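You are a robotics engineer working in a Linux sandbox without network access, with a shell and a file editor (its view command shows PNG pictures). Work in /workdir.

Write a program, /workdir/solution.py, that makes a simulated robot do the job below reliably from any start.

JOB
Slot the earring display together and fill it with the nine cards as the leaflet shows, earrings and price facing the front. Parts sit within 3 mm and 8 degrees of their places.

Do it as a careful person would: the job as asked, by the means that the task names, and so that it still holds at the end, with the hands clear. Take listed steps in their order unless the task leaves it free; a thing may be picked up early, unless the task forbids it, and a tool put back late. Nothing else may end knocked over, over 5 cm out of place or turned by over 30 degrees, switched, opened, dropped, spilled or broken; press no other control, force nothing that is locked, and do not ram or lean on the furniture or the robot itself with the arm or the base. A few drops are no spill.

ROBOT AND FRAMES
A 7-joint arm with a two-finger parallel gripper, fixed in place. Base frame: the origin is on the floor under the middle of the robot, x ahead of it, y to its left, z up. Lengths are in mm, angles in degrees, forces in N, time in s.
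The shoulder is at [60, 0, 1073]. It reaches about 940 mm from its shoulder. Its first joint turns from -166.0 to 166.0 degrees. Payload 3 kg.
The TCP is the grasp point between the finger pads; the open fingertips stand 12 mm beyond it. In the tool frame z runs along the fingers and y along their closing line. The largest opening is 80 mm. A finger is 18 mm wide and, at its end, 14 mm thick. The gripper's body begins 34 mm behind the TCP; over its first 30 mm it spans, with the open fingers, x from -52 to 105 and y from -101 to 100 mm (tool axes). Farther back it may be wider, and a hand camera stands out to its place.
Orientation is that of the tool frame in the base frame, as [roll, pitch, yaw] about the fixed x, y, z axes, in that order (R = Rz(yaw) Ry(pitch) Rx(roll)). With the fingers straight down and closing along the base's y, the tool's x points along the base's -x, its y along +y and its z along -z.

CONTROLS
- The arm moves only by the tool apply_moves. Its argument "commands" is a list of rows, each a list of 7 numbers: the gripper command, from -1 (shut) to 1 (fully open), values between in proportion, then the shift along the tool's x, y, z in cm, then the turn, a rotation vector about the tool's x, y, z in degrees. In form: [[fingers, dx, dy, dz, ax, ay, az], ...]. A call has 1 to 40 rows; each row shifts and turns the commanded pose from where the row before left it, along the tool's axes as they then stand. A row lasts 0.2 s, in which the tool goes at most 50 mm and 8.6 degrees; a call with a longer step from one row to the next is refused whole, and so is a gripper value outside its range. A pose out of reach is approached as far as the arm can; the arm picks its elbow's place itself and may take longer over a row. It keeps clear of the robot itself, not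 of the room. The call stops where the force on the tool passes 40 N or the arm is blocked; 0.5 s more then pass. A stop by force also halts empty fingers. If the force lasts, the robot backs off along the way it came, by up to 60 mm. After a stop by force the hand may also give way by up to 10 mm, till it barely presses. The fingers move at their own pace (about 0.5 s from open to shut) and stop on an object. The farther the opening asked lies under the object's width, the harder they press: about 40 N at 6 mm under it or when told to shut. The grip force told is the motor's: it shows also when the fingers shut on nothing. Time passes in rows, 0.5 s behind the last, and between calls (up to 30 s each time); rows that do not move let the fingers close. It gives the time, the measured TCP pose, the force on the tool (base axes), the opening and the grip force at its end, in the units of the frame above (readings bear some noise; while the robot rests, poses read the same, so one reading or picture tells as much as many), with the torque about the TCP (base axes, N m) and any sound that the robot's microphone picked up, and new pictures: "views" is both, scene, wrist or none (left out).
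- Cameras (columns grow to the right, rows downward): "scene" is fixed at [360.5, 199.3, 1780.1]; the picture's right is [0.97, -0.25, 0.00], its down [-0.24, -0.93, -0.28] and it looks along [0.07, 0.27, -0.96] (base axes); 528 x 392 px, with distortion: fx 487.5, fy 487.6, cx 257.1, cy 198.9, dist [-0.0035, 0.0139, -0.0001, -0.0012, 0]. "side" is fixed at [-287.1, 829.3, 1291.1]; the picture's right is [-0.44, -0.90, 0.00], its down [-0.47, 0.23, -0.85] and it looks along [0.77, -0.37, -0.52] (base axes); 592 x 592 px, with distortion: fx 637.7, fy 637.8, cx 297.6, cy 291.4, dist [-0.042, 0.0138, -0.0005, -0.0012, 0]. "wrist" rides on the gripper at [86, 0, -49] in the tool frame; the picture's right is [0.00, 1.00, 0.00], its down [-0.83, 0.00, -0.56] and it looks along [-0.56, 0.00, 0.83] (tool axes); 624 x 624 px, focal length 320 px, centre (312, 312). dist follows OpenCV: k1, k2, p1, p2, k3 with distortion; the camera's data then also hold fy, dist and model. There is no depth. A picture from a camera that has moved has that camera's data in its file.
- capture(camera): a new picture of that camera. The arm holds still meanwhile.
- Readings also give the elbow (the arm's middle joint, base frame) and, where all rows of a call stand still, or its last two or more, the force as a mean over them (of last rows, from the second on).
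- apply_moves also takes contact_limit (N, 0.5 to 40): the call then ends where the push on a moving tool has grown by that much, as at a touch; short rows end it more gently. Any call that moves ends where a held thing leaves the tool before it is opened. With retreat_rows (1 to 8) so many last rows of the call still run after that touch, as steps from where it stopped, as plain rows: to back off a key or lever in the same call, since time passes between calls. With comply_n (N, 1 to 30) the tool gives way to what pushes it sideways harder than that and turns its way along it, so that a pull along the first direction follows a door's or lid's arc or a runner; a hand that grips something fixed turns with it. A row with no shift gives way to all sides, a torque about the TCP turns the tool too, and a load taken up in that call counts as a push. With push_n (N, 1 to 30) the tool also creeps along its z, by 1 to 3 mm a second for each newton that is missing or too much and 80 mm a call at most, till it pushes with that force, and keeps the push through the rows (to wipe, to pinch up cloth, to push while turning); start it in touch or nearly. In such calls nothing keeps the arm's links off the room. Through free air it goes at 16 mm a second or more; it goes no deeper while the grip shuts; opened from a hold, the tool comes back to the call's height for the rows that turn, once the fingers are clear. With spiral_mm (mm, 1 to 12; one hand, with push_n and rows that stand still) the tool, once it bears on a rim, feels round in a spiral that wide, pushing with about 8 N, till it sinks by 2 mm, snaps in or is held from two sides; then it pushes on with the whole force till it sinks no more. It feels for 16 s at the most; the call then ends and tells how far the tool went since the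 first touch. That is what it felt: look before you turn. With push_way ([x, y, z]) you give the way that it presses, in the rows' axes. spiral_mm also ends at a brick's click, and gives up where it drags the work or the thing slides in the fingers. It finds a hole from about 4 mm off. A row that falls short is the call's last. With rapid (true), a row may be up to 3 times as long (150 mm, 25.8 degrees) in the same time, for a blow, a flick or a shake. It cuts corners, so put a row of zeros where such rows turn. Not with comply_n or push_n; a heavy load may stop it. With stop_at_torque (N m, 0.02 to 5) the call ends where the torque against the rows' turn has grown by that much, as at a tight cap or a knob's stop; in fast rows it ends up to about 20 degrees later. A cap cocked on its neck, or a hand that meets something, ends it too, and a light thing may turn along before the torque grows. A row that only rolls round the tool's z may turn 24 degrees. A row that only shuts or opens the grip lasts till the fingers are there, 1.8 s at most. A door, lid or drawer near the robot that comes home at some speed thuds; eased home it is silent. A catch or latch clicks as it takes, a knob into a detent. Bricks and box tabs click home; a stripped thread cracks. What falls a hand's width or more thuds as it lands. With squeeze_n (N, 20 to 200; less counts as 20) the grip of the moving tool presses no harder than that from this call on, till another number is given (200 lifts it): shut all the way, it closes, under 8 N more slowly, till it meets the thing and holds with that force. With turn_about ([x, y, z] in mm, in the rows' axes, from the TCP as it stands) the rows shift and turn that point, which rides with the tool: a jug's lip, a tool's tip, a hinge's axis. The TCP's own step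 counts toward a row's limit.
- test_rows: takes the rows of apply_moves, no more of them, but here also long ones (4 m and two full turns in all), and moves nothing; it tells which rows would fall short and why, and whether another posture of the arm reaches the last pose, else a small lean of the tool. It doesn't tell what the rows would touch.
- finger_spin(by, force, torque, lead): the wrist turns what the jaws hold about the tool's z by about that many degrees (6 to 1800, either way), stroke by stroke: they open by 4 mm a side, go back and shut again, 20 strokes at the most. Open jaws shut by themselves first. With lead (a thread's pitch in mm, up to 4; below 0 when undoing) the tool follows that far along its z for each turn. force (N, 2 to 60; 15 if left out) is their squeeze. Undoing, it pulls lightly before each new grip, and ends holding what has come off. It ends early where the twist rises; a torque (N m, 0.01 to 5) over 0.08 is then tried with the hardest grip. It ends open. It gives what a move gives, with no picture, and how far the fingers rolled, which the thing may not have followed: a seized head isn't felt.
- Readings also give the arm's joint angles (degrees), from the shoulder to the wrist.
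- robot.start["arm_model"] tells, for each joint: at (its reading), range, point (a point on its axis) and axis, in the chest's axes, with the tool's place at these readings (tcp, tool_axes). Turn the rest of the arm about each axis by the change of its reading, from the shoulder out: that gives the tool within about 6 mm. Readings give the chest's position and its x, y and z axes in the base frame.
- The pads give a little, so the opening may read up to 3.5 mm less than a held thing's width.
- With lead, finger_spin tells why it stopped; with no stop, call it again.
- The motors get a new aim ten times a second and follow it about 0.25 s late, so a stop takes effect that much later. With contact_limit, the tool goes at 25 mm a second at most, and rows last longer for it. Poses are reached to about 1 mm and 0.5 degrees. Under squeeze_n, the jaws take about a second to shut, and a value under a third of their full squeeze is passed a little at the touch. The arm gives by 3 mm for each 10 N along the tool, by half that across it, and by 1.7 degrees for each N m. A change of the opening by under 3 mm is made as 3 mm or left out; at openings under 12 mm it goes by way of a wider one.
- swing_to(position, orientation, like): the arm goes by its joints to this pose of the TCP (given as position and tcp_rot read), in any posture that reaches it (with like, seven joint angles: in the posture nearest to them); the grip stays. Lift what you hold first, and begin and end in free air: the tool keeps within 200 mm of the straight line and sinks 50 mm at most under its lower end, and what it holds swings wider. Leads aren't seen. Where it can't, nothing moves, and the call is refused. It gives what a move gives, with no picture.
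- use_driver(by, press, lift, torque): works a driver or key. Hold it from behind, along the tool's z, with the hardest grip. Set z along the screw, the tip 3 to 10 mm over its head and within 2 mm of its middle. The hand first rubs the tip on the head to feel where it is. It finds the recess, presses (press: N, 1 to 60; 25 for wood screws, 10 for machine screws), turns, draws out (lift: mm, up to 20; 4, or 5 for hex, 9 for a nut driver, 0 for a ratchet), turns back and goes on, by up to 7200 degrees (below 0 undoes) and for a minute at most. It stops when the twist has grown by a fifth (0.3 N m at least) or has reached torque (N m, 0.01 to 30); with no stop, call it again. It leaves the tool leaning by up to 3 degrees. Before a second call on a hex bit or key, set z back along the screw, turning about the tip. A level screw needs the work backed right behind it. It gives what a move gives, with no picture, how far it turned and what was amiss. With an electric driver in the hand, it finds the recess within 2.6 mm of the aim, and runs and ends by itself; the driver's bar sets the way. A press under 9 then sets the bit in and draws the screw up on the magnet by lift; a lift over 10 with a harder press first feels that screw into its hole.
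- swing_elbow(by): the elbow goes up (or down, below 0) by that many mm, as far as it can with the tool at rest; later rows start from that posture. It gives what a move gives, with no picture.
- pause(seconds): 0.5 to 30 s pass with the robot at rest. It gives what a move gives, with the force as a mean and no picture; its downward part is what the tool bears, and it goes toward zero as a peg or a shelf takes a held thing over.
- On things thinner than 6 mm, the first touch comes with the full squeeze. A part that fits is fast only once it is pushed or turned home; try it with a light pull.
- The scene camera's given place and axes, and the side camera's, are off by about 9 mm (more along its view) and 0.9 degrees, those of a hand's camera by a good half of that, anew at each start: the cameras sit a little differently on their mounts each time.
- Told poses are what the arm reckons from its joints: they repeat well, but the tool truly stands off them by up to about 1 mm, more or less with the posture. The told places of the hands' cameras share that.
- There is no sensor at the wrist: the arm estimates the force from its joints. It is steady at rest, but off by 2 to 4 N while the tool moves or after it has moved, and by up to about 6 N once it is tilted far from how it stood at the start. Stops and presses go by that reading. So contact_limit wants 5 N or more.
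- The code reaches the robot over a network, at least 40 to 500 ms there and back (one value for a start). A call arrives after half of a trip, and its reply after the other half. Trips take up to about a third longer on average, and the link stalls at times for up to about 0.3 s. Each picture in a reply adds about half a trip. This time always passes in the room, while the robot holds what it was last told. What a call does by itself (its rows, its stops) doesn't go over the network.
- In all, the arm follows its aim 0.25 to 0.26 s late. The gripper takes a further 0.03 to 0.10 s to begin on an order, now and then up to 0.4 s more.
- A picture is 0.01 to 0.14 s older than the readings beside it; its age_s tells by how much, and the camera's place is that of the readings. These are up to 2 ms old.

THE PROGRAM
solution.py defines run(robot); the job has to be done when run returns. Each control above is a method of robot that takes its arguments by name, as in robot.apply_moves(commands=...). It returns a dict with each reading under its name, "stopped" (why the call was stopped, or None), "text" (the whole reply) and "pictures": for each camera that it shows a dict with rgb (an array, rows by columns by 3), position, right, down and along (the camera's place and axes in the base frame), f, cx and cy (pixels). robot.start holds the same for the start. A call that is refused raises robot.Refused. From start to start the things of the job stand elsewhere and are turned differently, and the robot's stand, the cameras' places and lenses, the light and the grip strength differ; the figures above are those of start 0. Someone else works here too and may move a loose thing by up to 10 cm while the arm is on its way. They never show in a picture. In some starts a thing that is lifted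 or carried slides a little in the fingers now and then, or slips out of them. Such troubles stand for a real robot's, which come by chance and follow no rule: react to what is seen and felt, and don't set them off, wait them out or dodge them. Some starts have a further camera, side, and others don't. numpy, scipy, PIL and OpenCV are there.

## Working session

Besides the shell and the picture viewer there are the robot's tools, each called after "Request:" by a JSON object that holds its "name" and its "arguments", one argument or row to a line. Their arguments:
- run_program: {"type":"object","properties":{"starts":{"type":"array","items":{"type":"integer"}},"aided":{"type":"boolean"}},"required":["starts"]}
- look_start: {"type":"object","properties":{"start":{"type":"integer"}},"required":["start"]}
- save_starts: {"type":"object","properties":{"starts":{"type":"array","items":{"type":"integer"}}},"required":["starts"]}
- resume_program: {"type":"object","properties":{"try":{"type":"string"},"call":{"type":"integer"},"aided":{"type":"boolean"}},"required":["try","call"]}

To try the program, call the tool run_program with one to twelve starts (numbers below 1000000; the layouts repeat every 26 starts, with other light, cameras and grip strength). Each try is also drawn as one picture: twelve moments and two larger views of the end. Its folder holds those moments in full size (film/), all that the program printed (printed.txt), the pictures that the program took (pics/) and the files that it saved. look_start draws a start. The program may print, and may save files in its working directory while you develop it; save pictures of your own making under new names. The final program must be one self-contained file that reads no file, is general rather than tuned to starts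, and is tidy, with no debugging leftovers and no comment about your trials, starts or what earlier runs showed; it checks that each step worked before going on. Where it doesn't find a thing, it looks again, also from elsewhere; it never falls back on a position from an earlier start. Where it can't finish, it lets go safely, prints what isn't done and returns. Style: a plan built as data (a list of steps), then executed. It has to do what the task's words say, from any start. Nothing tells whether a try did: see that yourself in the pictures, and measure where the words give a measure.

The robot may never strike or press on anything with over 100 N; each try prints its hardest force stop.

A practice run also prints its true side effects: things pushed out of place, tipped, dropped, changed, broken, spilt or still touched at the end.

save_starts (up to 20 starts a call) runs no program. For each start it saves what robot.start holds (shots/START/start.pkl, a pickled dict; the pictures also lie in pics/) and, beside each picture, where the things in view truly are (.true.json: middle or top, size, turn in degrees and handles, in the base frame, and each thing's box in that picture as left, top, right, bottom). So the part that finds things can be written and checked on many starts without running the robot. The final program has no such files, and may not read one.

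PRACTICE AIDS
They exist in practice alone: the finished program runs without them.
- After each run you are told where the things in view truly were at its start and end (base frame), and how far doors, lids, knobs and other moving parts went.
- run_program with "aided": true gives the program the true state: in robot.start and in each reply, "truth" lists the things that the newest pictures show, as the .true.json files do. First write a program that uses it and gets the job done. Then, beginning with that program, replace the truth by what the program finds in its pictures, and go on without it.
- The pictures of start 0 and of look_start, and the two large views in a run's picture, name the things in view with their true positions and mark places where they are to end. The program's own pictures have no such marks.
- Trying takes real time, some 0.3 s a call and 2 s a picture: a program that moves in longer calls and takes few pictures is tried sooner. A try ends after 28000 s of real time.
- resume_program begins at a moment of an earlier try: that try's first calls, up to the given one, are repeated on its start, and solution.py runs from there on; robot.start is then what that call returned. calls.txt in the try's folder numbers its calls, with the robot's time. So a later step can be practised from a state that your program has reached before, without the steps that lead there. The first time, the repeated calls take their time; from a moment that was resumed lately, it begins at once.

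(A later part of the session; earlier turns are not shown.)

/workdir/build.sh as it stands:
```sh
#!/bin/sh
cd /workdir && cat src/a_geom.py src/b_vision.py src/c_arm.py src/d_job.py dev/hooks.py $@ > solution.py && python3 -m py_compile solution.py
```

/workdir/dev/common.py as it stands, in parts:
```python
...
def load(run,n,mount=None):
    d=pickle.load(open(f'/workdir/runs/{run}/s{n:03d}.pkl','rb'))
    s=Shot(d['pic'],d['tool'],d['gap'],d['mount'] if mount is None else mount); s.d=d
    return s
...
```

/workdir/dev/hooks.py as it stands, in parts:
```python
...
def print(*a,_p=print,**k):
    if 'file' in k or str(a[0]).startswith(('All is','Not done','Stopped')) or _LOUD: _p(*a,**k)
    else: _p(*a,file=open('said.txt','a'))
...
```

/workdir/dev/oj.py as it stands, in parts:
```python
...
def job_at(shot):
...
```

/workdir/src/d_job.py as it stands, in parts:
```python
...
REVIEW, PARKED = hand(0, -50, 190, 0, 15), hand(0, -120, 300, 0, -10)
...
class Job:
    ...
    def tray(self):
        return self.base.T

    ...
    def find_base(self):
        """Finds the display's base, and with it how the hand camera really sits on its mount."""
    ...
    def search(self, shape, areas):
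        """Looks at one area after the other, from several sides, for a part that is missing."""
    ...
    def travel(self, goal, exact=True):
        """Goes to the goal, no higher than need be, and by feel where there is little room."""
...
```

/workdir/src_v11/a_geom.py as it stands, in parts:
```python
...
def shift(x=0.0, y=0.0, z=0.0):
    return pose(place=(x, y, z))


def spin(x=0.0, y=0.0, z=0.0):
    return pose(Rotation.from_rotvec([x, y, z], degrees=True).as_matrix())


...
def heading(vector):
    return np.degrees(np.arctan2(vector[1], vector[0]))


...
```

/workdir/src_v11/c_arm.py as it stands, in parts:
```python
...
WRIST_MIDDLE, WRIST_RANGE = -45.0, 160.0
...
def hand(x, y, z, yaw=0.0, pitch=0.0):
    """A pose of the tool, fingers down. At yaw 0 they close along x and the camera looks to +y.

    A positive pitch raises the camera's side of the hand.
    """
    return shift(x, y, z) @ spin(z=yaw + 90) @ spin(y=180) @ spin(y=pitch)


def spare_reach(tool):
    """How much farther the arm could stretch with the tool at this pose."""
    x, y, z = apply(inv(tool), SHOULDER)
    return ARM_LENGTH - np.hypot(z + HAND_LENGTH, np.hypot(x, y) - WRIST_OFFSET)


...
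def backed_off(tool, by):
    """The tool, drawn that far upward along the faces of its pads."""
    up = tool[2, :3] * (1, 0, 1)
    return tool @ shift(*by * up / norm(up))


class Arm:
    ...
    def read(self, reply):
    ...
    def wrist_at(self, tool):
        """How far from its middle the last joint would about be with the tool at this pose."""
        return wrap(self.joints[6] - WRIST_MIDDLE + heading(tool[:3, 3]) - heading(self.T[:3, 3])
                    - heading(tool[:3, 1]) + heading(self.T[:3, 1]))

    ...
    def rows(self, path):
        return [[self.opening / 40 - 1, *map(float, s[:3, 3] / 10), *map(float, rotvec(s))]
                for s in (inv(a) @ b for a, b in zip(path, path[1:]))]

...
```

```bash
cd /workdir && sed -n 520,760p src/d_job.py
```

```text
                sights.append(sight)
                yield tool

    def shot_from(self, view):
        self.travel(view, exact=False)
        return self.arm.shot()

    def search(self, shape, areas):
        """Looks at one area after the other, from several sides, for a part that is missing."""
        best = Thing(shape, self.tray)
        for x, y in areas:
            views = self.outlooks(apply(self.tray, (x, y, 0)), 170)
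            shots = [self.shot_from(view) for view in islice(views, 4)]
            seen = next(self.sightings(shape, shots, self.ground((x, y), (120, 120), 3), True))
            note("search", (x, y), len(shots), apply(inv(self.tray), seen.middle), seen.quality)
            if seen.quality < SURE and len(shots) > 1:
                stray = self.stray(seen, shots, (x, y))
                note("stray", apply(inv(self.tray), stray.middle), stray.quality)
                seen = stray if stray.quality > seen.quality + 0.03 else seen
            if seen.astray and seen.quality > POSSIBLE:
                seen = right_way_round(self.examine(seen, ASTRAY), shots, self.hiders(), self.tray)
                note("lies", apply(inv(self.tray), seen.middle), (inv(self.tray) @ seen.T)[:3, 1], (inv(self.tray) @ seen.T)[:3, 2], seen.quality)
            best = max(best, seen, key=lambda t: t.quality)
            if best.quality > (SURE if best.astray else LIKELY):
                break
        if best.quality > POSSIBLE:
            self.register(best)

    def examine(self, part, sigmas, views=()):
        """The part as it shows from two sides, and from more while that leaves doubt."""
        more = self.outlooks(part.middle, 60 + part.shape.radius)
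        shots, seen = [], Thing(part.shape, part.T)
        for view in islice(chain(islice(more, 2 - len(views)), views, more), 4):
            shots.append(self.shot_from(view))
            if len(shots) > 1 + part.astray:
                seen = self.measure(part, shots, np.multiply(sigmas, len(shots) - 1 - part.astray))
                note("look", apply(inv(self.tray), seen.T[:3, 3]), rotvec(inv(part.T) @ seen.T), seen.quality)
                if seen.quality > SURE:
                    break
        return right_way_round(seen, shots, self.hiders(part), part.T) if part.astray else seen

    # Getting about

    def room(self, tool, opening, but=None):
        return min(clearance(tool, HAND_BOXES, self.solids(but) + [(self.tray, GOODS)]),
                   clearance(tool, finger_boxes(opening), self.solids(but)))

    def travel(self, goal, exact=True):
        """Goes to the goal, no higher than need be, and by feel where there is little room."""
        arm, held = self.arm, self.arm.held

        def roomy(tool, margin=6):
            return self.room(tool, max(arm.gap, arm.opening)) > margin

        def free(tool):
            return roomy(tool, 10) and \
                (not held or clearance(tool @ held.T, held.shape.boxes, self.solids()) > 22)

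        def lowest_roomy(high, low):
            return [high, *takewhile(roomy, arm.path([low], 6.0, False, start=high))][-1]

        def crept(a, b):
            return np.allclose(a, b) or arm.feel(b, 12.0)

        arm.mend_posture(goal, self.tray @ PARKED)
        for height in min(arm.T[2, 3], goal[2, 3]) + np.arange(0, 400, 10):
            way = [shift(z=max(0, height - T[2, 3])) @ T for T in (arm.T, goal)]
            if all(map(free, arm.path(way[1:], 20.0, False, start=way[0]))):
                break
        first, last = lowest_roomy(way[0], arm.T), lowest_roomy(way[1], goal)
        note("tight", norm(first - arm.T), norm(last - goal), only=norm(first - arm.T) + norm(last - goal) > 0.1)
        if not (crept(arm.T, first) and arm.move(*way, last) and crept(last, goal)):
            self.shunned += [goal] * (3 if arm.stopped else 1)
            note("not reached", apply(inv(self.tray), goal[:3, 3]), lean(goal), spare_reach(goal), arm.joints)
            if exact or arm.stopped:
                raise Mishap(f"the arm did not get there ({arm.stopped or 'out of reach'})")

    def possible(self, options, but=None):
        """Those (cost, tool, opening, ...) in reach and with room on the way down, easy first."""
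        reachable = []
        for cost, tool, *rest in options:
            if tool[2, 2] < -0.56:
                wrist = abs(self.arm.wrist_at(tool))
                far = min(spare_reach(backed_off(tool, by)) for by in (0, 50))
                near = 400 - 2.5 * lean(tool) - far
                if wrist < WRIST_RANGE and min(far, near) > 0:
                    cost += lean(tool) / 10 + max(0, wrist - 110) / 10 + 60 / (min(far, near) + 6)
                    reachable.append((cost, tool, *rest))
        for cost, tool, opening, *rest in sorted(reachable, key=lambda o: o[0]):
            if self.room(tool, opening, but) > 0:
                way = [backed_off(tool, by) for by in (0, 12, 25, 50)]
                way += [shift(z=z) @ way[-1] for z in (20, 45) if lean(tool) > 15]
                room = min(self.room(T, opening, but) for T in way)
                cost += 2 * max(0, 5 - room) + 10 * sum(
                    norm(T[:2, 3] - tool[:2, 3]) < 60 and norm(rotvec(inv(T) @ tool)) < 12
                    for T in self.shunned)
                if room > 0:
                    yield (cost, tool, opening, *rest)

    # Choosing

    def seating(self, part, grasp, spots):
        """The best (cost, spot) to bring a part to in that grasp, if there is any."""
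        shape = part.shape
        wish = self.tray[:3, 0] if shape is RAIL else -self.tray[:3, 1]
        turned = [replace(spot, seat=spot.seat @ spin(z=a)) for spot in spots for a in shape.turns]
        options = [(spot.cost + between(T[:3, 0], wish) / 30 * (len(shape.turns) > 1), T,
                    grasp.release, spot) for spot in turned for T in [spot.T @ inv(grasp.held)]]
        return min(((o[0], o[3]) for o in islice(self.possible(options, part), 4)),
                   key=lambda o: o[0], default=None)

    def comes_free(self, part, grasp):
        """Whether the fingers have room to close on a part that is astray, and to raise it."""
        way = [part.T @ T for T in (grasp.T, *grasp.swing)]
        return self.room(way[-1], grasp.width, part) > -1 and \
            all(self.room(tool, grasp.opening, part) > 0 for tool in way[1::2])

    def can_follow(self, part, grasp, spot):
        """Whether the arm gets to a leaning grasp, on to the spot and upright again."""
        stops = [part.T @ grasp.T, spot.T @ inv(grasp.held)]
        return max(map(lean, stops)) < 20 or self.arm.can_reach(
            *(shift(z=z) @ tool for tool in stops for z in (80, 0, 80)), self.tray @ REVIEW)

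    def way(self, part, spots, daring=3):
        """The best (cost, grasp, spot) to take the part to one of the spots, if there is any."""
        on_mat = part.lowest < self.tray[2, 3] + 5
        options = [(grasp.cost + risk, part.T @ grasp.T, grasp.opening, grasp)
                   for grasp in grasps(part.shape, all(spot.depth for spot in spots), part.astray)
                   for risk in [grasp.risk(part, on_mat)] if risk < daring]
        ways = ((cost, grasp, self.seating(part, grasp, spots))
                for cost, tool, _, grasp in self.possible(options, part)
                if not part.astray or self.comes_free(part, grasp))
        ways = islice(((cost + end[0], grasp, end[1]) for cost, grasp, end in ways if end), 40)
        return next((way for way in sorted(ways, key=lambda o: o[0])
                     if self.can_follow(part, *way[1:])), None)

    def takings(self, parts, seat, daring=3):
        """Ways (part, grasp, spot) to take one of the parts to the seat, then to a stopover."""
        ways = [(way[0] + apply(inv(self.tray), part.middle)[1] / 10, part, *way[1:])
                for part in parts for way in [self.way(part, [seat], daring)] if way]
        yield from (way[1:] for way in sorted(ways, key=lambda o: o[0]))
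        yield from ((part, *way[1:]) for part in parts for spots in self.stopovers(part, [seat])
                    for way in [self.way(part, spots, daring)] if way)

    def moves(self, parts, seat):
        """All that can be done with the parts, the best first; (part, None, runway) is a push."""
        lying = [t for t in parts if t.shape is RAIL or t.shape.foot and t.astray]
        shoves = ((part, None, way) for part in lying for way in [self.runway(part)] if way)
        return chain(shoves if self.misses > 1 else (), self.takings(parts, seat), shoves,
                     self.takings(lying, seat, daring=13))

    def choose(self, shape, seat):
        """The next move toward filling a seat.

        What lies on the display is cleared first. Other strays are taken next if that is easy,
        or else left until the stock is used up and there is more room around them.
        """
        parts = [t for t in self.loose if t.shape is shape]
        in_the_way = [t for t in parts if all(abs(apply(inv(self.tray), t.middle)[:2]) < (135, 95))]
        for move in chain(self.moves(in_the_way, seat),
                          self.takings([t for t in parts if t.astray and self.misses < 2], seat),
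                          self.takings([t for t in parts if not t.astray], seat),
                          self.moves(parts, seat)):
            return move
        self.phantoms += 2 * [replace(t) for t in parts if not t.astray and t.quality < SURE]
        raise DeadEnd(f"no {shape.name} can be taken")

    def leading_end(self, spot):
        """The end of the held board's foot that goes in first: the one nearer to the fingers,
        else the outer one, which then bears where its rail is carried."""
        held = self.arm.held
        lever = inv(held.T)[0, 3]
        wish = 1 if (lever if abs(lever) > 10 else spot.seat[0, 3]) >= 0 else -1
        ways = [Insertion(self.arm, spot, end) for end in (wish, -wish) if held.shape.foot]
        options = [(8 * i, way.tool(way.inside, 0, way.entered), self.arm.gap, way.end)
                   for i, way in enumerate(ways)]
        return min(self.possible(options), key=lambda o: o[0], default=[0])[-1]

    def free_places(self, part, places, turn):
        """Those of the places with room for a part so turned, the best first, well apart."""
        everything = self.obstacles(part)
        on_base = [solid for solid in everything if solid[1] is not BASE.boxes]
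        rated = []
        for T in places:
            there = self.tray @ T @ turn
            room = clearance(there, part.shape.boxes, on_base if T[2, 3] else everything)
            effort = abs(norm(there[:2, 3]) - 560) / 10 + norm(there[:2, 3] - part.middle[:2]) / 15
            if room > 4:
                rated.append((effort - min(room, 90), T))
        return distinct((T for _, T in sorted(rated, key=lambda r: r[0])), part.shape, 60)

    def push_aim(self, part):
        """A measure of how far a lying part (in the tray's frame) has yet to go after a move.

        A hemmed-in rail just has to get out of line. A board goes along the racks that fence it
        in and off their end, then well to the side of the display, then straight to the brink.
        """
        ahead = apply(self.tray, part.middle * (1, 1, 0) + (0, -18, 5))
        fenced = first_hit(ahead, -self.tray[None, :3, 1], self.racks())[0] < np.inf
        edge = brink(part)

        def to_go(move):
            x, y, _ = part.middle + move
            if part.shape is RAIL:
                return max(0, 32 - norm(move))
            if fenced:
                return abs(x) + 2 * abs(move[1])
            inward = max(0, abs(abs(x) - 260) - 50)
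            margin = 18 * bool(inward or abs(move[0]) > -0.4 * move[1])
            return max(y - edge, margin + 4 * (edge + margin - y)) + inward / 3

        return to_go

    def runway(self, part):
        """The best push for a lying part: the first and last pose of shut fingers, and its move."""
        lying, others = replace(part, T=inv(self.tray) @ part.T), self.obstacles(part)
        to_go, rest, options = self.push_aim(lying), np.zeros(3), []

        def room_at(move):
            there = self.tray @ shift(*move + (0, 0, 3)) @ lying.T
            return clearance(there, part.shape.boxes[:1], others)

        least = min(2, room_at(rest) - 0.5)
        for cost, point, normal, way in pushes(lying):
            runs = list(takewhile(lambda run: to_go(run * way) < to_go((run - 2) * way)
                                  and room_at(run * way) > least, range(2, 80, 2)))
            starts = self.possible(pushers(self.tray, point, normal, way)) if runs else ()
            along = self.tray[:3, :3] @ way
            for more, first, _, slack in islice(starts, 3):
                ends = ((run, shift(*along * (slack + run)) @ first) for run in runs)
                options += [(cost + more + to_go(run * way) / 2, first, last, along * run)
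                            for run, last in takewhile(lambda o: self.room(o[1], 0, part) > 0.3, ends)
                            if to_go(run * way) < to_go(rest) - 3]
        return min(options, key=lambda o: o[0], default=[None])[1:]

    def stopovers(self, part, seats):
        """Lists of spots where a part may be put down to be taken anew, the most useful first.

        A board goes into an empty rack, or is laid flat so that it can be taken on to the seats,
        or is left to tip over with its top to the front. A cone is stood up on the mat, leaning
        no more than lets it fall upright, or else laid so that it can be stood up.
```

```bash
cd /workdir && cat /tmp/a.py; echo -----; cat /tmp/b.py; echo ----; cat dev/oj.py; echo ---; cat dev/x_drop.py dev/x_some.py dev/x_load.py; cat /tmp/cfg.py
```

```text
exec(open('/workdir/dev/oj.py').read())
np.set_printoptions(precision=0,suppress=True)
for run,n in (('058_start67',7),('058_start67',41),('058_start57',34),('058_start58',7),('058_start60',7),('058_start63',7)):
    s=load(run,n); j=job_at(s); j.loose=[t for t in j.loose if t.shape is not RAIL]; B=inv(j.tray); out=[]
    for p in islice(j.sightings(RAIL,[s],j.ground((0,-10),(440,150),2.5)),4):
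        out.append('%s %.2f'%(apply(B,p.T[:3,3]),p.quality)); j.loose.append(p)
    print(run,n,*out)
j=job_at(load('058_start67',39)); B=inv(j.tray)
rails=[t for t in j.loose if t.shape is RAIL]; print([apply(B,t.middle) for t in rails])
def show():
    t0=time.time()
    try: p,g,s=j.choose(RAIL,j.seat(STEP['middle rail']))
    except Mishap as e: print(e); return
    if g: print('grasp',apply(B,p.middle),g.T[:3,3],'->',(B@s.T)[:3,3],s.depth,'%.1fs'%(time.time()-t0))
    else: print('push',apply(B,p.middle),(B@s[0])[:3,3],(B@s[1])[:3,3],'%.1fs'%(time.time()-t0))
show()
for dx,dy in ((0,-30),(-10,-25),(8,-38),(-18,-23)):
    rails[1].T=j.tray@shift(dx,dy)@B@rails[0].T; print(dx,dy,end=' '); show()
-----
exec(open('/workdir/dev/oj.py').read())
np.set_printoptions(precision=0,suppress=True)
for run,n in (('058_start66',211),('058_start60',230)):
  j=job_at(load(run,n)); B=inv(j.tray); sh=CARDS['teal']; j.loose=[]; j.placed.pop('teal card of the top row',None); seat=j.seat(STEP['teal card of the top row'])
  for face in (-90,90):
    out=[]
    for a in range(0,360,30) if face==-90 else (0,90,140,180):
        T=resting(sh,spin(z=a)@spin(x=face)); T=shift(z=-apply(T,sh.boxes.reshape(-1,3))[:,2].min())@T
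        y=brink(Thing(sh,T))+2; p=Thing(sh,j.tray@shift(240,y)@T,astray=True); j.loose=[p]
        w=next(j.takings([p],seat),None)
        out.append('%d:%.0f '%(heading(T[:3,2]),y)+('-' if not w else 's%d o%d d%.0f %s'%(w[1].slant,w[1].opening,12-norm(apply(inv(w[1].rim),w[1].T[:3,3])[2]*0+0)*0+apply(inv(w[1].rim),inv(w[1].held)[:3,3])[2]*-1,'seat' if w[2].depth else 'stop')))
    print(run,'up' if face==-90 else 'down',' | '.join(out),flush=True)
----
exec(open('/workdir/dev/common.py').read())
exec(open('/workdir/src/c_arm.py').read()+open('/workdir/src/d_job.py').read())
def note(*a,**k): print(*a)
def job_at(shot):
    st=shot.d['state']; j=Job.__new__(Job); a=j.arm=Arm.__new__(Arm)
    a.T,a.gap,a.opening,a.held,a.mount=shot.tool,shot.d['gap'],shot.d['gap'],None,shot.mount
    a.joints=st.get('joints') or [0]*6+[WRIST_MIDDLE+wrap(heading(a.T[:3,3])-heading(a.T[:3,1])+90+45)]
    j.placed={k:Thing(SH[n],T) for k,(n,T) in st['placed'].items()}; j.base=j.placed['base']
    j.loose=[Thing(SH[n],T,*r) for n,T,*r in st['loose']]; j.holders=[Thing(SH[n],T,True) for n,T in st['emptied']]
    j.holders+=[Thing(t.shape,levelled(t.T),True) for t in j.loose if t.racked and all(norm(h.middle-t.middle)>15 for h in j.holders)]
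    j.phantoms,j.shunned,j.lost=[],[],[]; j.misses=0; a.can_reach=lambda *g:True
    return j
STEP={s.name:s for s in PLAN}
def tell(j,part,step):
    j.loose=[t for t in j.loose if t.shape is not part.shape or t.racked]+[part]; t0=time.time()
    try: p,g,s=j.choose(part.shape,j.seat(step))
    except Mishap as e: print('  ',e); return
    B=inv(j.tray)
    if p is not part: print('   other part')
    elif g is None: print('   push',(B@s[0])[:3,3],(B@s[1])[:3,3],'%.1fs'%(time.time()-t0))
    else: print('   grasp',inv(g.held)[:3,3],g.T[:3,2],'lean %.0f open %.0f slant %.0f risk %.0f'%(lean(p.T@g.T),g.opening,g.slant,g.risk(p,p.lowest<j.tray[2,3]+5)),'->',(B@s.T)[:3,3],(B@s.T)[:3,2],s.depth,'%.1fs'%(time.time()-t0))
---

# ======== induced drops (practice only)
import os as _os
_rng=np.random.default_rng(int.from_bytes(_os.urandom(4),'little'))
_DROP={}          # step name -> fraction of the carry
_now=[None]
_put=Job.put
def _drop_put(self,spot):
    name=_now[0]
    if name in _DROP and norm(spot.T[:3,3]-self.seat(next(s for s in PLAN if s.name==name)).T[:3,3])<1:
        u=_DROP.pop(name); arm=self.arm; follow=Arm.follow
        def dropping(a,path,**o):
            Arm.follow=follow
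            k=int(np.clip(round(u*(len(path)-1)),1,len(path)-1)); path=list(path[:k+3]); path+=[path[-1]]*2
            steps=[inv(x)@y for x,y in zip(path,path[1:])]
            rows=[[(0 if i<k-1 else a.held.shape.width+10)/40-1,*map(float,s[:3,3]/10),*map(float,rotvec(s))] for i,s in enumerate(steps)]
            held,a.held=a.held,None
            for f in range(0,len(rows),40): a.read(a.robot.apply_moves(commands=rows[f:f+40]))
            note('DROP',name,u,apply(inv(self.tray),(path[k]@held.T)[:3,3]))
            a.grip(0)
            raise Mishap(f"the {held.shape.name} slipped out of the fingers")
        Arm.follow=dropping
    return _put(self,spot)
Job.put=_drop_put
_attempt=Job.attempt
def _named(self,step):
    _now[0]=step.name; return _attempt(self,step)
Job.attempt=_named

def run(robot):
    job=Job(robot); job.find_base(); job.survey()
    for i,lo,hi in _DROPS: _DROP[PLAN[i].name]=_rng.uniform(lo,hi)
    for i in _STEPS:
        step=PLAN[i]; note('==',step.name)
        job.carry_out(step)
        if step.name not in job.placed:
            note('GAVE UP')
            if i<5: break
    job.stand_down(); job.travel(job.tray@hand(40,-50,250,0,10)); job.arm.shot(); note('PHOTO')

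# ======== take up a saved state (practice only)
def load_job(robot,path):
    d=_pk.load(open(path,'rb')); st=d['state']; SH={s.name:s for s in (BASE,SIDE,RAIL,CONE,PLAQUE,*CARDS.values())}
    j=Job(robot); j.arm.mount=d['mount']
    j.placed={k:Thing(SH[n],T) for k,(n,T) in st['placed'].items()}; j.base=j.placed['base']
    j.loose=[Thing(SH[n],T,*r,quality=1.0) for n,T,*r in st['loose']]; j.holders=[Thing(SH[n],T,True) for n,T in st['emptied']]
    return j
_LOUD=True
_PKL='/workdir/runs/058_start66/s179.pkl'; _COL='teal'; _LIE=(188,-110.2,0.3,0,0,-1,1,0.3,0)
_MOVES=[(30,20,0,6.0,0,0),(30,0,0,6.0,10,90),(0,0,-50,6.0,10,90),(0,10,-50,6.0,10,0),(-20,0,0,4.0,0,0),(20,0,30,10.0,10,90)]
```

```bash
cd /workdir && sed -n 760,772p src/d_job.py; cat src/c_arm.py; sed -n 1,333p src/a_geom.py
```

```text
        no more than lets it fall upright, or else laid so that it can be stood up.
        """
        shape = part.shape

        def leading_to(spots, poses):
            ways = [(T, self.way(Thing(shape, self.tray @ T, astray=bool(shape.foot)), spots))
                    for T in poses]
            return [Spot(self.base, T, cost=way[0]) for T, way in ways if way]

        def laid(turns, places=ON_MAT, count=2):
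            return [T @ resting(shape, turn) for turn in turns
                    for T in islice(self.free_places(part, places, resting(shape, turn)), count)]



# ---------------------------------------------------------------- moving

WRIST_MIDDLE, WRIST_RANGE = -45.0, 160.0
CAMERA = (86, 0, -49)
SHOULDER, ARM_LENGTH, HAND_LENGTH, WRIST_OFFSET = np.array([60, 0, 1073]), 716.0, 207.0, 88.0


class Mishap(Exception):
    """Something went wrong that a new look and a new try may mend."""


class DeadEnd(Mishap):
    """A part was looked for everywhere, or there is no way to take it."""


def hand(x, y, z, yaw=0.0, pitch=0.0):
    """A pose of the tool, fingers down. At yaw 0 they close along x and the camera looks to +y.

    A positive pitch raises the camera's side of the hand.
    """
    return shift(x, y, z) @ spin(z=yaw + 90) @ spin(y=180) @ spin(y=pitch)


def spare_reach(tool):
    """How much farther the arm could stretch with the tool at this pose."""
    x, y, z = apply(inv(tool), SHOULDER)
    return ARM_LENGTH - np.hypot(z + HAND_LENGTH, np.hypot(x, y) - WRIST_OFFSET)


def lean(tool):
    return between(tool[:3, 2], (0, 0, -1))


def backed_off(tool, by):
    """The tool, drawn that far upward along the faces of its pads."""
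    up = tool[2, :3] * (1, 0, 1)
    return tool @ shift(*by * up / norm(up))


class Arm:
    """The arm and its camera; held is the part in the fingers, at its pose in the tool frame."""

    def __init__(self, robot):
        self.robot, self.mount = robot, np.eye(4)
        self.opening = min(robot.start["finger_gap"], 80.0)
        self.held, self.held_gap = None, 0.0
        self.read(robot.start)

    def read(self, reply):
        rotation = Rotation.from_euler("xyz", reply["tcp_rot"], degrees=True).as_matrix()
        self.T = pose(rotation, reply["position"])
        self.gap, self.joints = reply["finger_gap"], reply["joint angles"]
        self.stopped = reply["stopped"]
        if self.held and self.gap < min(self.held_gap, self.held.shape.width) / 4:
            name, self.held = self.held.shape.name, None
            raise Mishap(f"the {name} slipped out of the fingers")

    def wrist_at(self, tool):
        """How far from its middle the last joint would about be with the tool at this pose."""
        return wrap(self.joints[6] - WRIST_MIDDLE + heading(tool[:3, 3]) - heading(self.T[:3, 3])
                    - heading(tool[:3, 1]) + heading(self.T[:3, 1]))

    def path(self, goals, step=40.0, eased=True, start=None):
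        """The poses, a row apart, on straight ways through the goals; the wrist never winds up."""
        path = [self.T if start is None else start]
        for goal in goals:
            start = path[-1]
            yaw = self.wrist_at(start) - self.wrist_at(goal) \
                + wrap(heading(goal[:3, 3]) - heading(start[:3, 3]))
            tilt = rotvec(inv(start) @ spin(z=-yaw) @ goal)
            way = goal[:3, 3] - start[:3, 3]
            size = max(norm(way) / step, (abs(yaw) + norm(tilt)) / 8.0)
            count = max(1, int(np.ceil(size * (1.3 if eased else 1))))
            for t in np.arange(1, count + 1) / count:
                t -= 0.3 * eased * np.sin(2 * np.pi * t) / (2 * np.pi)
                rotation = (spin(z=yaw * t) @ start @ spin(*tilt * t))[:3, :3]
                path.append(pose(rotation, start[:3, 3] + way * t))
        return path

    def rows(self, path):
        return [[self.opening / 40 - 1, *map(float, s[:3, 3] / 10), *map(float, rotvec(s))]
                for s in (inv(a) @ b for a, b in zip(path, path[1:]))]

    def can_reach(self, *goals):
        path = self.path(goals, eased=False)
        path = path[:-1:len(path) // 40 + 1] + path[-1:]
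        return not self.robot.test_rows(commands=self.rows(path)).get("would fall short")

    def follow(self, path, **options):
        rows = self.rows(path)
        for first in range(0, len(rows), 40):
            self.read(self.robot.apply_moves(commands=rows[first:first + 40], **options))
            if self.stopped:
                return False
        miss = inv(path[-1]) @ self.T
        return norm(miss[:3, 3]) < 6 and norm(rotvec(miss)) < 3

    def move(self, *goals, step=40.0):
        """Goes through the poses in free air; tells whether it got to the last."""
        return self.follow(self.path(goals, step))

    def feel(self, goal, limit=7.0, step=5.0):
        """Goes slowly to the pose; tells whether it got there without a touch."""
        return self.follow(self.path([goal], step, eased=False), contact_limit=limit)

    def settle(self, goal, tip, within=0.3, tries=5):
        """Nudges the tool until its point tip is over that point's place in the goal."""
        for _ in range(tries):
            miss = apply(goal, tip) - apply(self.T, tip)
            tilt = rotvec(goal @ inv(self.T))
            if norm(miss[:2]) < within and abs(miss[2]) < 1 and np.abs(tilt).max() < 0.45:
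                return
            tilt = np.where(np.abs(tilt) > 0.25, tilt, 0)
            self.move(shift(*0.75 * miss) @ about(apply(self.T, tip), spin(*0.75 * tilt)) @ self.T)

    def approach(self, goal, clear, within=2.0):
        """Comes down to the pose by feel, lining up while still that far over it."""
        over = backed_off(goal, clear)
        if not self.feel(over, 9.0):
            return False
        self.settle(over, np.zeros(3), 0.5)
        return self.feel(goal) or norm(self.T[:3, 3] - goal[:3, 3]) < within

    def mend_posture(self, goal, aloft):
        """Over many moves the elbow drifts aside, and a leaning hand may flip the wrist over.

        If that keeps the arm from the goal, it swings back into its first posture, aloft.
        """
        if abs(self.joints[4]) > 90 and not self.can_reach(goal):
            self.move(shift(z=aloft[2, 3] - self.T[2, 3]) @ self.T)
            angles = Rotation.from_matrix(aloft[:3, :3]).as_euler("xyz", degrees=True)
            self.read(self.robot.swing_to(position=aloft[:3, 3].tolist(),
                                          orientation=angles.tolist(),
                                          like=list(self.robot.start["joint angles"])))
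            note("swung", self.joints)
        if abs(self.joints[2]) > 30:
            self.read(self.robot.swing_elbow(by=300))

    def grip(self, opening):
        self.opening, self.held = opening, None
        self.follow([self.T, self.T])
        self.held_gap = self.gap

    def shot(self):
        picture = self.robot.capture(camera="wrist")["pictures"]["wrist"]
        return Shot(picture, self.T, self.gap, self.mount)
"""Slots the earring display together and fills it with the nine cards.

Every part is found by fitting its outline to pictures of the hand camera. It is measured again
in the fingers over its place, set in by feel, and checked in a picture before the next step.
Poses are 4 x 4 matrices. The tray's frame has its origin under the middle of the display's
base, x to the display's right, y to its back and z up. Lengths are in mm, angles in degrees.
"""
from dataclasses import dataclass, replace
from functools import lru_cache
from itertools import chain, groupby, islice, product, takewhile

import cv2
import numpy as np
from numpy.linalg import inv, norm
from scipy.ndimage import gaussian_filter
from scipy.signal import fftconvolve
from scipy.spatial.transform import Rotation


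# ---------------------------------------------------------------- poses

def pose(rotation=np.eye(3), place=(0, 0, 0)):
    T = np.eye(4)
    T[:3, :3], T[:3, 3] = rotation, place
    return T


def shift(x=0.0, y=0.0, z=0.0):
    return pose(place=(x, y, z))


def spin(x=0.0, y=0.0, z=0.0):
    return pose(Rotation.from_rotvec([x, y, z], degrees=True).as_matrix())


def twist(six):
    return shift(*six[:3]) @ spin(*six[3:6])


def twists(sixes):
    T = np.repeat(np.eye(4)[None], len(sixes), 0)
    T[:, :3, :3] = Rotation.from_rotvec(sixes[:, 3:], degrees=True).as_matrix()
    T[:, :3, 3] = sixes[:, :3]
    return T


def typical(poses):
    return pose(poses[0, :3, :3], poses[:, :3, 3].mean(0))[None]


def about(point, T):
    return shift(*point) @ T @ inv(shift(*point))


def rotvec(T):
    return Rotation.from_matrix(T[:3, :3]).as_rotvec(degrees=True)


def apply(T, points):
    return np.asarray(points, float) @ T[:3, :3].T + T[:3, 3]


def heading(vector):
    return np.degrees(np.arctan2(vector[1], vector[0]))


def wrap(angle):
    return (angle + 180) % 360 - 180


def levelled(T):
    return shift(*T[:3, 3]) @ spin(z=heading(T[:3, 1]) - 90)


def between(a, b):
    return np.degrees(np.arccos(np.clip(np.dot(a, b) / norm(a) / norm(b), -1, 1)))


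def span(reach, step):
    """Evenly spaced values from -reach to reach, 0 among them."""
    return np.arange(-round(reach / step), round(reach / step) + 1) * step


def grid(*axes):
    return np.stack(np.meshgrid(*axes, indexing="ij"), -1).reshape(-1, len(axes)).astype(float)


def box(x, y, z):
    """Two opposite corners; a single number stands for that much to either side."""
    return np.array([sorted(a) if np.ndim(a) else (-a, a) for a in (x, y, z)], float).T


def clearance(T, boxes, solids):
    """At least how far the boxes at the pose T are from the solids, each a pose with boxes."""
    frames = inv(T) @ np.array([S for S, parts in solids for _ in parts])
    theirs = np.concatenate([parts for _, parts in solids])
    sides = frames[:, :3, :3].transpose(0, 2, 1)
    middles = frames[:, :3, 3] + np.einsum("mi,mij->mj", theirs.mean(1), sides)
    own = np.broadcast_to(np.eye(3), sides.shape)
    slant = np.cross(own[:, :, None], sides[:, None]).reshape(-1, 9, 3)
    axes = np.concatenate([own, sides, slant], 1)
    length = norm(axes, axis=2, keepdims=True)
    axes = np.where(length > 1e-6, axes / np.maximum(length, 1e-6), (0, 0, 1))
    apart = np.abs(axes @ boxes.mean(1).T - axes @ middles[:, :, None])
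    apart -= np.abs(axes) @ (boxes[:, 1] - boxes[:, 0]).T / 2
    apart -= np.abs(axes @ frames[:, :3, :3]) @ (theirs[:, 1] - theirs[:, 0])[:, :, None] / 2
    return apart.max(1).min()


# ---------------------------------------------------------------- the kit

class Shape:
    """A kind of part, with its origin in the middle of its foot, x along it and -y its front.

    edges:   (end, end, normal of one face, normal of the other)
    boxes:   its bulk, for what it hides and what the hand must keep off
    spots:   (point, normal) where its colour shows
    holds:   (x, z) where the middle of the pads may take it, the best first
    width:   between the pads; opening: of the fingers on their way to it
    turns:   about its z, that leave it the same
    holder:  the box of the rack it is delivered in
    foot:    half the length of the edge with which a board stands in its slot
    marks:   (points, normal) of its lettering or slots, which tell its flips apart
    flips:   turns about its middle that leave its outline the same
    pinches: (x, z, heading, width) where a stiff board that lies flat is taken by its edges
    rims:    (x, z, outward angle from z toward x) where a finger may reach round its outline
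    """

    def __init__(self, name, colour, edges, boxes, spots, holds=(), width=0, opening=0,
                 turns=(0,), holder=None, foot=0, convex=True, marks=None, flips=(), pinches=(),
                 rims=()):
        self.name, self.colour, self.holder, self.convex = name, colour, holder, convex
        self.holds, self.width, self.opening, self.turns = holds, width, opening, turns
        self.edges, self.boxes, self.foot = np.array(edges, float), np.array(boxes), foot
        self.spots, self.marks = np.array(spots, float), marks
        self.pinches, self.rims = pinches, rims
        self.corners = np.unique(self.edges[:, :2].reshape(-1, 3), axis=0)
        self.middle = (self.corners.min(0) + self.corners.max(0)) / 2
        self.radius = norm(self.corners - self.middle, axis=1).max()
        self.flips = [about(self.middle, turn) for turn in (np.eye(4), *flips)]

    def samples(self, step):
        """Points along the edges, with their direction and the normals of both faces."""
        rows = []
        for a, b, n1, n2 in self.edges:
            length = norm(b - a)
            count = max(1, round(length / step))
            rows += [(a + (b - a) * (i + 0.5) / count, (b - a) / length, n1, n2)
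                     for i in range(count)]
        return np.array(rows).transpose(1, 0, 2)


def prism(profile, thickness):
    """Edges of a board whose outline runs anticlockwise in x and z."""
    p = np.array(profile, float)
    along = np.roll(p, -1, 0) - p
    out = np.c_[along[:, 1], 0 * along[:, 0], -along[:, 0]] / norm(along, axis=1)[:, None]
    h, edges = thickness / 2, []
    for i, (x, z) in enumerate(p):
        x2, z2 = p[i] + along[i]
        edges += [((x, s * h, z), (x2, s * h, z2), out[i], (0, s, 0)) for s in (-1, 1)]
        edges.append(((x, -h, z), (x, h, z), out[i - 1], out[i]))
    return edges


def board(length, thickness, height):
    x = length / 2
    return prism([(-x, 0), (x, 0), (x, height), (-x, height)], thickness)


def board_rims(length, height):
    x = length / 2
    return [(s * along, z, s * outward) for s in (-1, 1) for along, z, outward in (
        (3, height, 0), (10, height, 0), (x - 7, height, 0), (x, height - 3, 90),
        (x, height - 10, 90), (x, 12, 90), (x, 4, 90), (x - 7, 0, 180), (5, 0, 180))]


def slot(x, y, z, dx, dy):
    p = [(x + i * dx / 2, y + j * dy / 2, z) for i, j in ((-1, -1), (1, -1), (1, 1), (-1, 1))]
    return [(p[i - 1], p[i], (0, 0, 1), (0, 0, 1)) for i in range(4)]


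def hole(radius, facets=12):
    p = [apply(spin(z=360 * k / facets), (radius, 0, 0)) for k in range(facets)]
    return [(p[i - 1], p[i], (0, 0, -1), (0, 0, -1)) for i in range(facets)]


def lathe(profile, facets, axis=(0, 0)):
    """Edges of a round thing whose outline (radius, z) runs from its foot to its top."""
    def at(k, r, z):
        a = 2 * np.pi * k / facets
        return np.array([r * np.cos(a), r * np.sin(a), z])

    steps = np.diff(profile, axis=0)
    out = [(0, -1)] + [np.array([dz, -dr]) / np.hypot(dr, dz) for dr, dz in steps] + [(0, 1)]
    edges = []
    for k, (i, p) in product(range(facets), enumerate(profile)):
        edges.append((at(k, *p), at(k + 1, *p), at(k + 0.5, *out[i]), at(k + 0.5, *out[i + 1])))
        if i:
            edges.append((at(k, *profile[i - 1]), at(k, *p),
                          at(k - 0.5, *out[i]), at(k + 0.5, *out[i])))
    return [(a + (*axis, 0), b + (*axis, 0), n1, n2) for a, b, n1, n2 in edges]


def face_spots(points, thickness):
    return [((x, s * thickness / 2, z), (0, s, 0)) for x, z in points for s in (-1, 1)]


def top_spots(points, z):
    return [((x, y, z), (0, 0, 1)) for x, y in points]


HALF_TURNS = [spin(x=180), spin(y=180), spin(z=180)]
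BASE = Shape(
    "base", "wood",
    board(250, 170, 14) + slot(-90, 15, 13, 6.9, 91.4) + slot(90, 15, 13, 6.9, 91.4)
    + slot(0, -68, 13, 111.4, 4.9)
    + [e for x in (-102, 102) for e in lathe([(3, 14), (3, 23.5)], 12, (x, -66))],
    [box(125, 85, (0, 14))] + [box((x - 3, x + 3), (-69, -63), (14, 24)) for x in (-102, 102)],
    top_spots(product((-115, -40, 40, 115), (-50, 75)), 14))
SIDE = Shape(
    "side", "brown",
    prism([(-45, 0), (45, 0), (45, 10), (60, 10)]
          + [(x + dx, z + dz) for x, z in ((38, 92), (-2, 62), (-42, 32))
             for dx, dz in ((22, 0), (12.7, 0), (11.3, -6), (-11.3, -6), (-12.7, 0), (-18, 0))]
          + [(-60, 10), (-45, 10)], 6),
    [box(45, 3, (0, 26)), box(60, 3, (10, 26)), box((-20, 60), 3, (10, 56)),
     box((20, 60), 3, (10, 86))]
    + [box(x, 3, (z - 8, z)) for x, z in (((-60, -53.5), 32), ((-30.5, -20), 32),
                                          ((-20, -13.5), 62), ((9.5, 20), 62),
                                          ((20, 26.5), 92), ((49.5, 60), 92))],
    face_spots([(-52, 19), (-30, 19), (-12, 49), (10, 49), (0, 25), (28, 79), (52, 79), (52, 50),
                (52, 22)], 6) + top_spots([(38, 0)], 86)
    + [((60, 0, z), (1, 0, 0)) for z in (25, 50, 75)],
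    [(30, 68), (44, 78)], 6, 21, holder=box(62, 10, (0, 10)), foot=45, convex=False,
    pinches=[(40, 76, 0, 40), (-2, 28, 90, 56), (-42, 13, 90, 26)])
RAIL = Shape(
    "rail", "wood",
    board(230, 22, 20) + [e for x in (-70, 0, 70) for e in slot(x, 0, 19, 52.8, 2.0)],
    [box(115, 11, (0, 20))],
    top_spots(product((-108, -70, -35, 35, 70, 108), (-6, 6)), 20)
    + face_spots([(x, 11) for x in (-105, -35, 35, 105)], 22),
    [(0, 10), (-35, 10), (35, 10)], 22, 31, turns=(0, 180),
    marks=(grid((-80, -60, -10, 10, 60, 80), span(3, 0.75), [20]), (0, 0, 1)),
    flips=[spin(x=a) for a in (90, 180, 270)])
CONE = Shape(
    "cone", "brown", lathe([(12.5, 0), (12.5, 13), (3.5, 48), (1.2, 50)], 24) + hole(3.6),
    [box(10.5, 10.5, (0, 18)), box(7.5, 7.5, (18, 34)), box(4, 4, (34, 50))],
    [((r * c, r * s, z), (c, s, 0.1)) for r, z in ((8, 7), (7, 20), (3, 36))
     for c, s in ((1, 0), (0, 1), (-1, 0), (0, -1))],
    [(0, 12), (0, 16)], 25, 40, turns=range(0, 360, 15))
PLAQUE = Shape(
    "plaque", "purple", board(109.6, 3.6, 33.8), [box(55, 2, (0, 34))],
    [((x, -2, 31), (0, -1, 0)) for x in (-50, -25, 0, 25, 50)]
    + top_spots([(x, 0) for x in (-45, -25, 25, 45)], 34),
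    [(0, 34), (-30, 34), (30, 34)], 4, 19, holder=box(60, 8, (0, 10)), foot=55,
    marks=(grid(span(44, 2), [-1.8], (20.5, 22, 24)), (0, -1, 0)), flips=HALF_TURNS,
    pinches=[(x, 17, 90, 34) for x in (0, -25, 25)], rims=board_rims(109.6, 33.8))
CARDS = {colour: Shape(
    colour + " card", colour, board(52, 1.6, 72),
    [box(26, 0.8, (0, 72)), box(21, (-4.2, -1), (22, 52))],
    face_spots([(-22, 68), (0, 69), (22, 68), (-22, 54), (22, 54), (0, 52), (0, 20)], 1.6)
    + [((26 * s, 0, z), (s, 0, 0)) for z in (20, 40, 60) for s in (-1, 1)],
    [(0, 61.5), (-20, 66), (20, 66)], 1.6, 17, holder=box(38, 8, (0, 12)), foot=26, convex=False,
    marks=(grid(span(16, 1.6), [-0.8], (60, 62, 64)), (0, -1, 0)), flips=HALF_TURNS,
    rims=board_rims(52, 72))
    for colour in ("pink", "teal", "black")}

# Hue, saturation and value ranges. A hue range may pass through 0.
COLOURS = {
    "mat": ((195, 260), (0.08, 0.60), (0.10, 0.85)),
    "wood": ((27, 75), (0.12, 0.75), (0.28, 1.0)),
    "brown": ((355, 33), (0.42, 1.0), (0.10, 1.0)),
    "pink": ((305, 14), (0.14, 0.62), (0.28, 1.0)),
    "teal": ((135, 200), (0.26, 1.0), (0.15, 1.0)),
    "purple": ((255, 352), (0.20, 1.0), (0.10, 1.0)),
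    "black": ((0, 360), (0.0, 0.50), (0.0, 0.33)),
}


def colour_mask(rgb, colour):
    h, s, v = cv2.split(cv2.cvtColor(cv2.GaussianBlur(rgb.astype(np.float32) / 255, (0, 0), 0.8),
                                     cv2.COLOR_RGB2HSV))
    (h0, h1), (s0, s1), (v0, v1) = COLOURS[colour]
    hue = (h >= h0) & (h <= h1) if h0 < h1 else (h >= h0) | (h <= h1)
    return hue & (s >= s0) & (s <= s1) & (v >= v0) & (v <= v1 + 0.01)


def finger_boxes(gap):
    g = gap / 2
    return np.array([box(x, (s * (g + y0), s * (g + y1)), z) for s in (-1, 1)
                     for x, y0, y1, z in ((9.3, 0, 14.3, (-5.5, 12)), (10, 7, 20, (-14, -5.5)),
                                          (10.5, 10, 27, (-34, -14)))])


HAND_BOXES = np.array([
    box(24, 101, (-50, -34)), box(32, 101, (-140, -50)), box((-53, 0), 26, (-90, -45)),
    box((78, 97), 14, (-80, -45)), box((78, 107), 14, (-80, -56)), box((0, 90), 8, (-100, -64)),
    box(50, 55, (-260, -95))])


@dataclass(eq=False)
class Thing:
    """A part at a pose, with how well that pose fitted the pictures and its guess.

    It stands in its rack, or rests on something flat, or is astray and may lie any way.
    """
    shape: Shape
    T: np.ndarray
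    racked: bool = False
    astray: bool = False
    quality: float = 0.0
    surprise: float = 0.0

    @property
    def rack(self):
        return levelled(self.T), self.shape.holder[None]

    @property
    def middle(self):
        return apply(self.T, self.shape.middle)

    @property
    def corners(self):
        return apply(self.T, self.shape.corners)

    @property
    def solid(self):
        return self.T, self.shape.boxes

    @property
    def lowest(self):
        return self.corners[:, 2].min()
```

```bash
cd /workdir && grep -n "MAT_X\|RIM\b\|def off_mat\|TABLE_EDGE\|TRAY_EDGE" src/b_vision.py | head -20; sed -n '/def off_mat/,/^def /p' src/b_vision.py; cat > /tmp/c.py <<'EOF'
exec(open('/workdir/dev/oj.py').read())
np.set_printoptions(precision=0,suppress=True)
import glob,re
seen={}
for d in sorted(glob.glob('/workdir/runs/0[45]*_start*')):
    st=int(re.search(r'start(\d+)',d).group(1))
    if st%26 in seen: continue
    try: j=job_at(load(d.split('/')[-1],8))
    except Exception as e: continue
    seen[st%26]=d
    out=[]
    for x in (-330,-260,0,200,260,330):
        T=j.tray@hand(x,-135,0,90,0)@spin(x=0)
        # hand leaning toward the robot by 46
        L=j.tray@shift(x,-150,0)@spin(x=46)@hand(0,0,0,90,0)
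        out.append('%d:%.0f/%.0f'%(x,norm(L[:2,3]),400-2.5*46-spare_reach(L)))
    print(st%26,d.split('/')[-1],j.tray[:3,3],'%.0f'%heading(j.tray[:3,1]),*out)
EOF
python3 /tmp/c.py
```

```text
365:MAT_X, MAT_Y, RIM = 392, (-130, 112), 8
366:TRAY_EDGE, TABLE_DROP, TABLE_EDGE = MAT_Y[0] - RIM, 9, -155
369:def off_mat(x, y):
371:    return np.maximum(np.abs(x) - MAT_X, np.maximum(MAT_Y[0] - y, y - MAT_Y[1]))
def off_mat(x, y):
    """How far points of the tray's frame lie outside its mat."""
    return np.maximum(np.abs(x) - MAT_X, np.maximum(MAT_Y[0] - y, y - MAT_Y[1]))


def tray_in(picture):
0 043_start0 [447. 490. 759.] 45 -330:627/48 -260:589/4 0:514/-79 200:540/-73 260:562/-60 330:594/-34
11 045_start11 [590. 419. 759.] 45 -330:601/3 -260:580/-21 0:576/-39 200:648/14 260:679/43 330:721/84
4 050_start4 [517. 418. 758.] 45 -330:574/-12 -260:546/-45 0:516/-82 200:578/-47 260:608/-21 330:648/18
5 050_start5 [553. 385. 759.] 46 -330:551/-39 -260:529/-63 0:527/-80 200:606/-23 260:640/9 330:685/53
6 050_start6 [553. 456. 759.] 45 -330:622/27 -260:596/-4 0:567/-42 200:623/-8 260:651/17 330:689/53
7 050_start7 [412. 525. 759.] 45 -330:655/81 -260:614/33 0:518/-75 200:526/-80 260:543/-72 330:570/-54
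12 051_start12 [554. 455. 759.] 45 -330:621/25 -260:595/-4 0:568/-42 200:625/-6 260:653/19 330:691/55
14 051_start14 [554. 384. 759.] 45 -330:555/-35 -260:533/-60 0:527/-79 200:605/-24 260:638/7 330:682/51
8 051_start8 [484. 454. 758.] 45 -330:598/15 -260:565/-23 0:513/-80 200:559/-62 260:585/-41 330:622/-8
9 051_start9 [449. 489. 759.] 45 -330:626/47 -260:588/3 0:514/-80 200:541/-73 260:563/-60 330:595/-33
1 052_start1 [412. 526. 759.] 45 -330:657/83 -260:616/35 0:519/-74 200:527/-79 260:543/-72 330:570/-54
2 052_start2 [447. 490. 760.] 45 -330:625/46 -260:588/3 0:514/-80 200:541/-73 260:563/-59 330:596/-33
10 058_start62 [447. 348. 758.] 45 -330:488/-79 -260:454/-117 0:418/-149 200:492/-120 260:527/-89 330:574/-44
13 058_start65 [412. 526. 759.] 45 -330:656/82 -260:615/34 0:519/-74 200:527/-79 260:544/-72 330:571/-53
15 058_start67 [518. 489. 758.] 45 -330:643/52 -260:612/16 0:563/-42 200:603/-23 260:627/-4 330:661/26
```

```bash
cd /workdir && ls dev && cat dev/hooks.py | head -80 && python3 - <<'EOF'
import pickle
d=pickle.load(open('/workdir/shots/0/start.pkl','rb'))
print(d['arm_model'])
EOF
```

```text
base0.py
c1.py
c10.py
c2.py
c3.py
c4.py
c5.py
c6.py
c7.py
c8.py
c9.py
chk.py
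col.py
col2.py
col3.py
colours.pkl
common.py
edit.py
ef.py
explore.py
hooks.py
hunt.py
land.py
leaf.py
leaf2.py
lib.py
lies.py
lies2.py
m1.py
m2.py
m3.py
m4.py
m5.py
marks.py
miss.py
mont.py
oj.py
p22.py
plan_all.py
r1.py
r2.py
sl2.py
slides.py
slips.py
t1.py
t10.py
t2.py
t3.py
t4.py
t5.py
t6.py
t7.py
t8.py
t9.py
th.py
tm.py
top.py
v.py
x0.pkl
x1.py
x_all.py
x_drag.py
x_drop.py
x_load.py
x_some.py
x_stats.py
z1.py


# ======== development hooks
import pickle as _pk, time as _time
_n=[0]; _log=open('log.txt','a'); _job=[None]; _t0=_time.time()
def _fmt(a):
    if isinstance(a,(np.ndarray,tuple,list)) and len(a) and not isinstance(a[0],str): return '('+' '.join('%.1f'%v for v in np.ravel(a))+')'
    if isinstance(a,(float,np.floating)): return '%.2f'%a
    return str(a)
def note(*a,only=True):
    if not only: return
    print('[s%d c%d]'%(_n[0],_calls[0]),*map(_fmt,a),file=_log,flush=True)
_calls=[0]
_shot=Arm.shot
def _save_shot(self):
    _r=self.robot.capture(camera='wrist'); s=Shot(_r['pictures']['wrist'],self.T,self.gap,self.mount); _n[0]+=1; _calls[0]+=1; s.n=_n[0]; j=_job[0]
    state=dict(tray=j.tray,loose=[(t.shape.name,t.T,t.racked,t.astray) for t in j.loose],joints=self.joints,placed={k:(t.shape.name,t.T) for k,t in j.placed.items()},held=self.held and (self.held.shape.name,self.held.T),emptied=[(t.shape.name,t.T) for t in j.holders])
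    _pk.dump(dict(pic=dict(rgb=s.rgb,f=s.f,cx=312.,cy=312.,position=s.told[:3,3],right=s.told[:3,0],down=s.told[:3,1],along=s.told[:3,2]),tool=s.tool,gap=self.gap,mount=self.mount,state=state,truth=_r.get('truth')),open(f's{_n[0]:03d}.pkl','wb'))
    return s
Arm.shot=_save_shot
_read=Arm.read
def _log_read(self,reply):
    _calls[0]+=1; self.reply=reply
    t=reply.get('text','')
    if (reply['stopped'] and 'as much as was asked' not in t): note('   reply:',reply['stopped'][8:70],'gap',reply['finger_gap'],'F',np.array(reply['wrist_force']))
    open('replies.txt','a').write('c%d %s\n'%(_calls[0],t.replace('\n',' | ')))
    _read(self,reply)
Arm.read=_log_read
_init=Job.__init__
def _keep(self,robot):
    _job[0]=self; _init(self,robot)
Job.__init__=_keep
def print(*a,_p=print,**k):
    if 'file' in k or str(a[0]).startswith(('All is','Not done','Stopped')) or _LOUD: _p(*a,**k)
    else: _p(*a,file=open('said.txt','a'))
_LOUD=False
{'at': [37.8, -15.88, 0.27, 143.1, 0.1, 52.79, 37.98], 'range': [[-164.0, 164.0], [-99.0, 99.0], [-164.0, 164.0], [6.0, 174.0], [-164.0, 164.0], [-33.0, 179.0], [-209.0, 119.0]], 'point': [[60.0, 0.0, 0.0], [60.0, 0.0, 0.0], [-8.3, -53.0, 303.9], [54.2, -4.0, 326.5], [334.3, 215.1, 159.9], [334.3, 215.1, 159.9], [403.6, 269.3, 52.9]], 'axis': [[0.0, 0.0, 1.0], [-0.6129, 0.7901, 0.0], [-0.2161, -0.1677, 0.9619], [-0.6166, 0.7873, -0.0013], [0.6274, 0.4903, -0.605], [-0.6157, 0.788, 0.0001], [-0.0003, -0.0001, -1.0]], 'slides': [False, False, False, False, False, False, False], 'tcp': [403.6, 269.2, -47.1], 'tool_axes': [[-1.0, -0.0004, 0.0003], [-0.0004, 1.0, -0.0001], [-0.0003, -0.0001, -1.0]]}
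```

```bash
cd /workdir && cat > dev/x_reach.py <<'EOF'

def run(robot):
    job=Job(robot); job.find_base(); arm=job.arm
    job.travel(job.tray@REVIEW)
    out=[]
    for x in (-300,-200,0,200,260,330):
      for az in (-40,0,40):
        for ln in (36,46,56):
          for yaw in (90,270):
            L=job.tray@shift(x,-150,0)@spin(z=az)@spin(x=ln)@hand(0,0,0,yaw,0)
            if abs(arm.wrist_at(L))>WRIST_RANGE: continue
            path=arm.path([shift(z=80)@L,L],eased=False); path=path[:-1:len(path)//40+1]+path[-1:]
            r=robot.test_rows(commands=arm.rows(path))
            far=min(spare_reach(backed_off(L,by)) for by in (0,50))
            print(x,az,ln,yaw,'r%.0f'%norm(L[:2,3]),'far%.0f near%.0f'%(far,400-2.5*ln-far),'SHORT' if r.get('would fall short') else 'ok',(r['text'][:260].replace('\n',' ') if r.get('would fall short') else ''),file=open('reach.txt','a'))
EOF
./build.sh dev/x_reach.py
```

```text
(no output)
```

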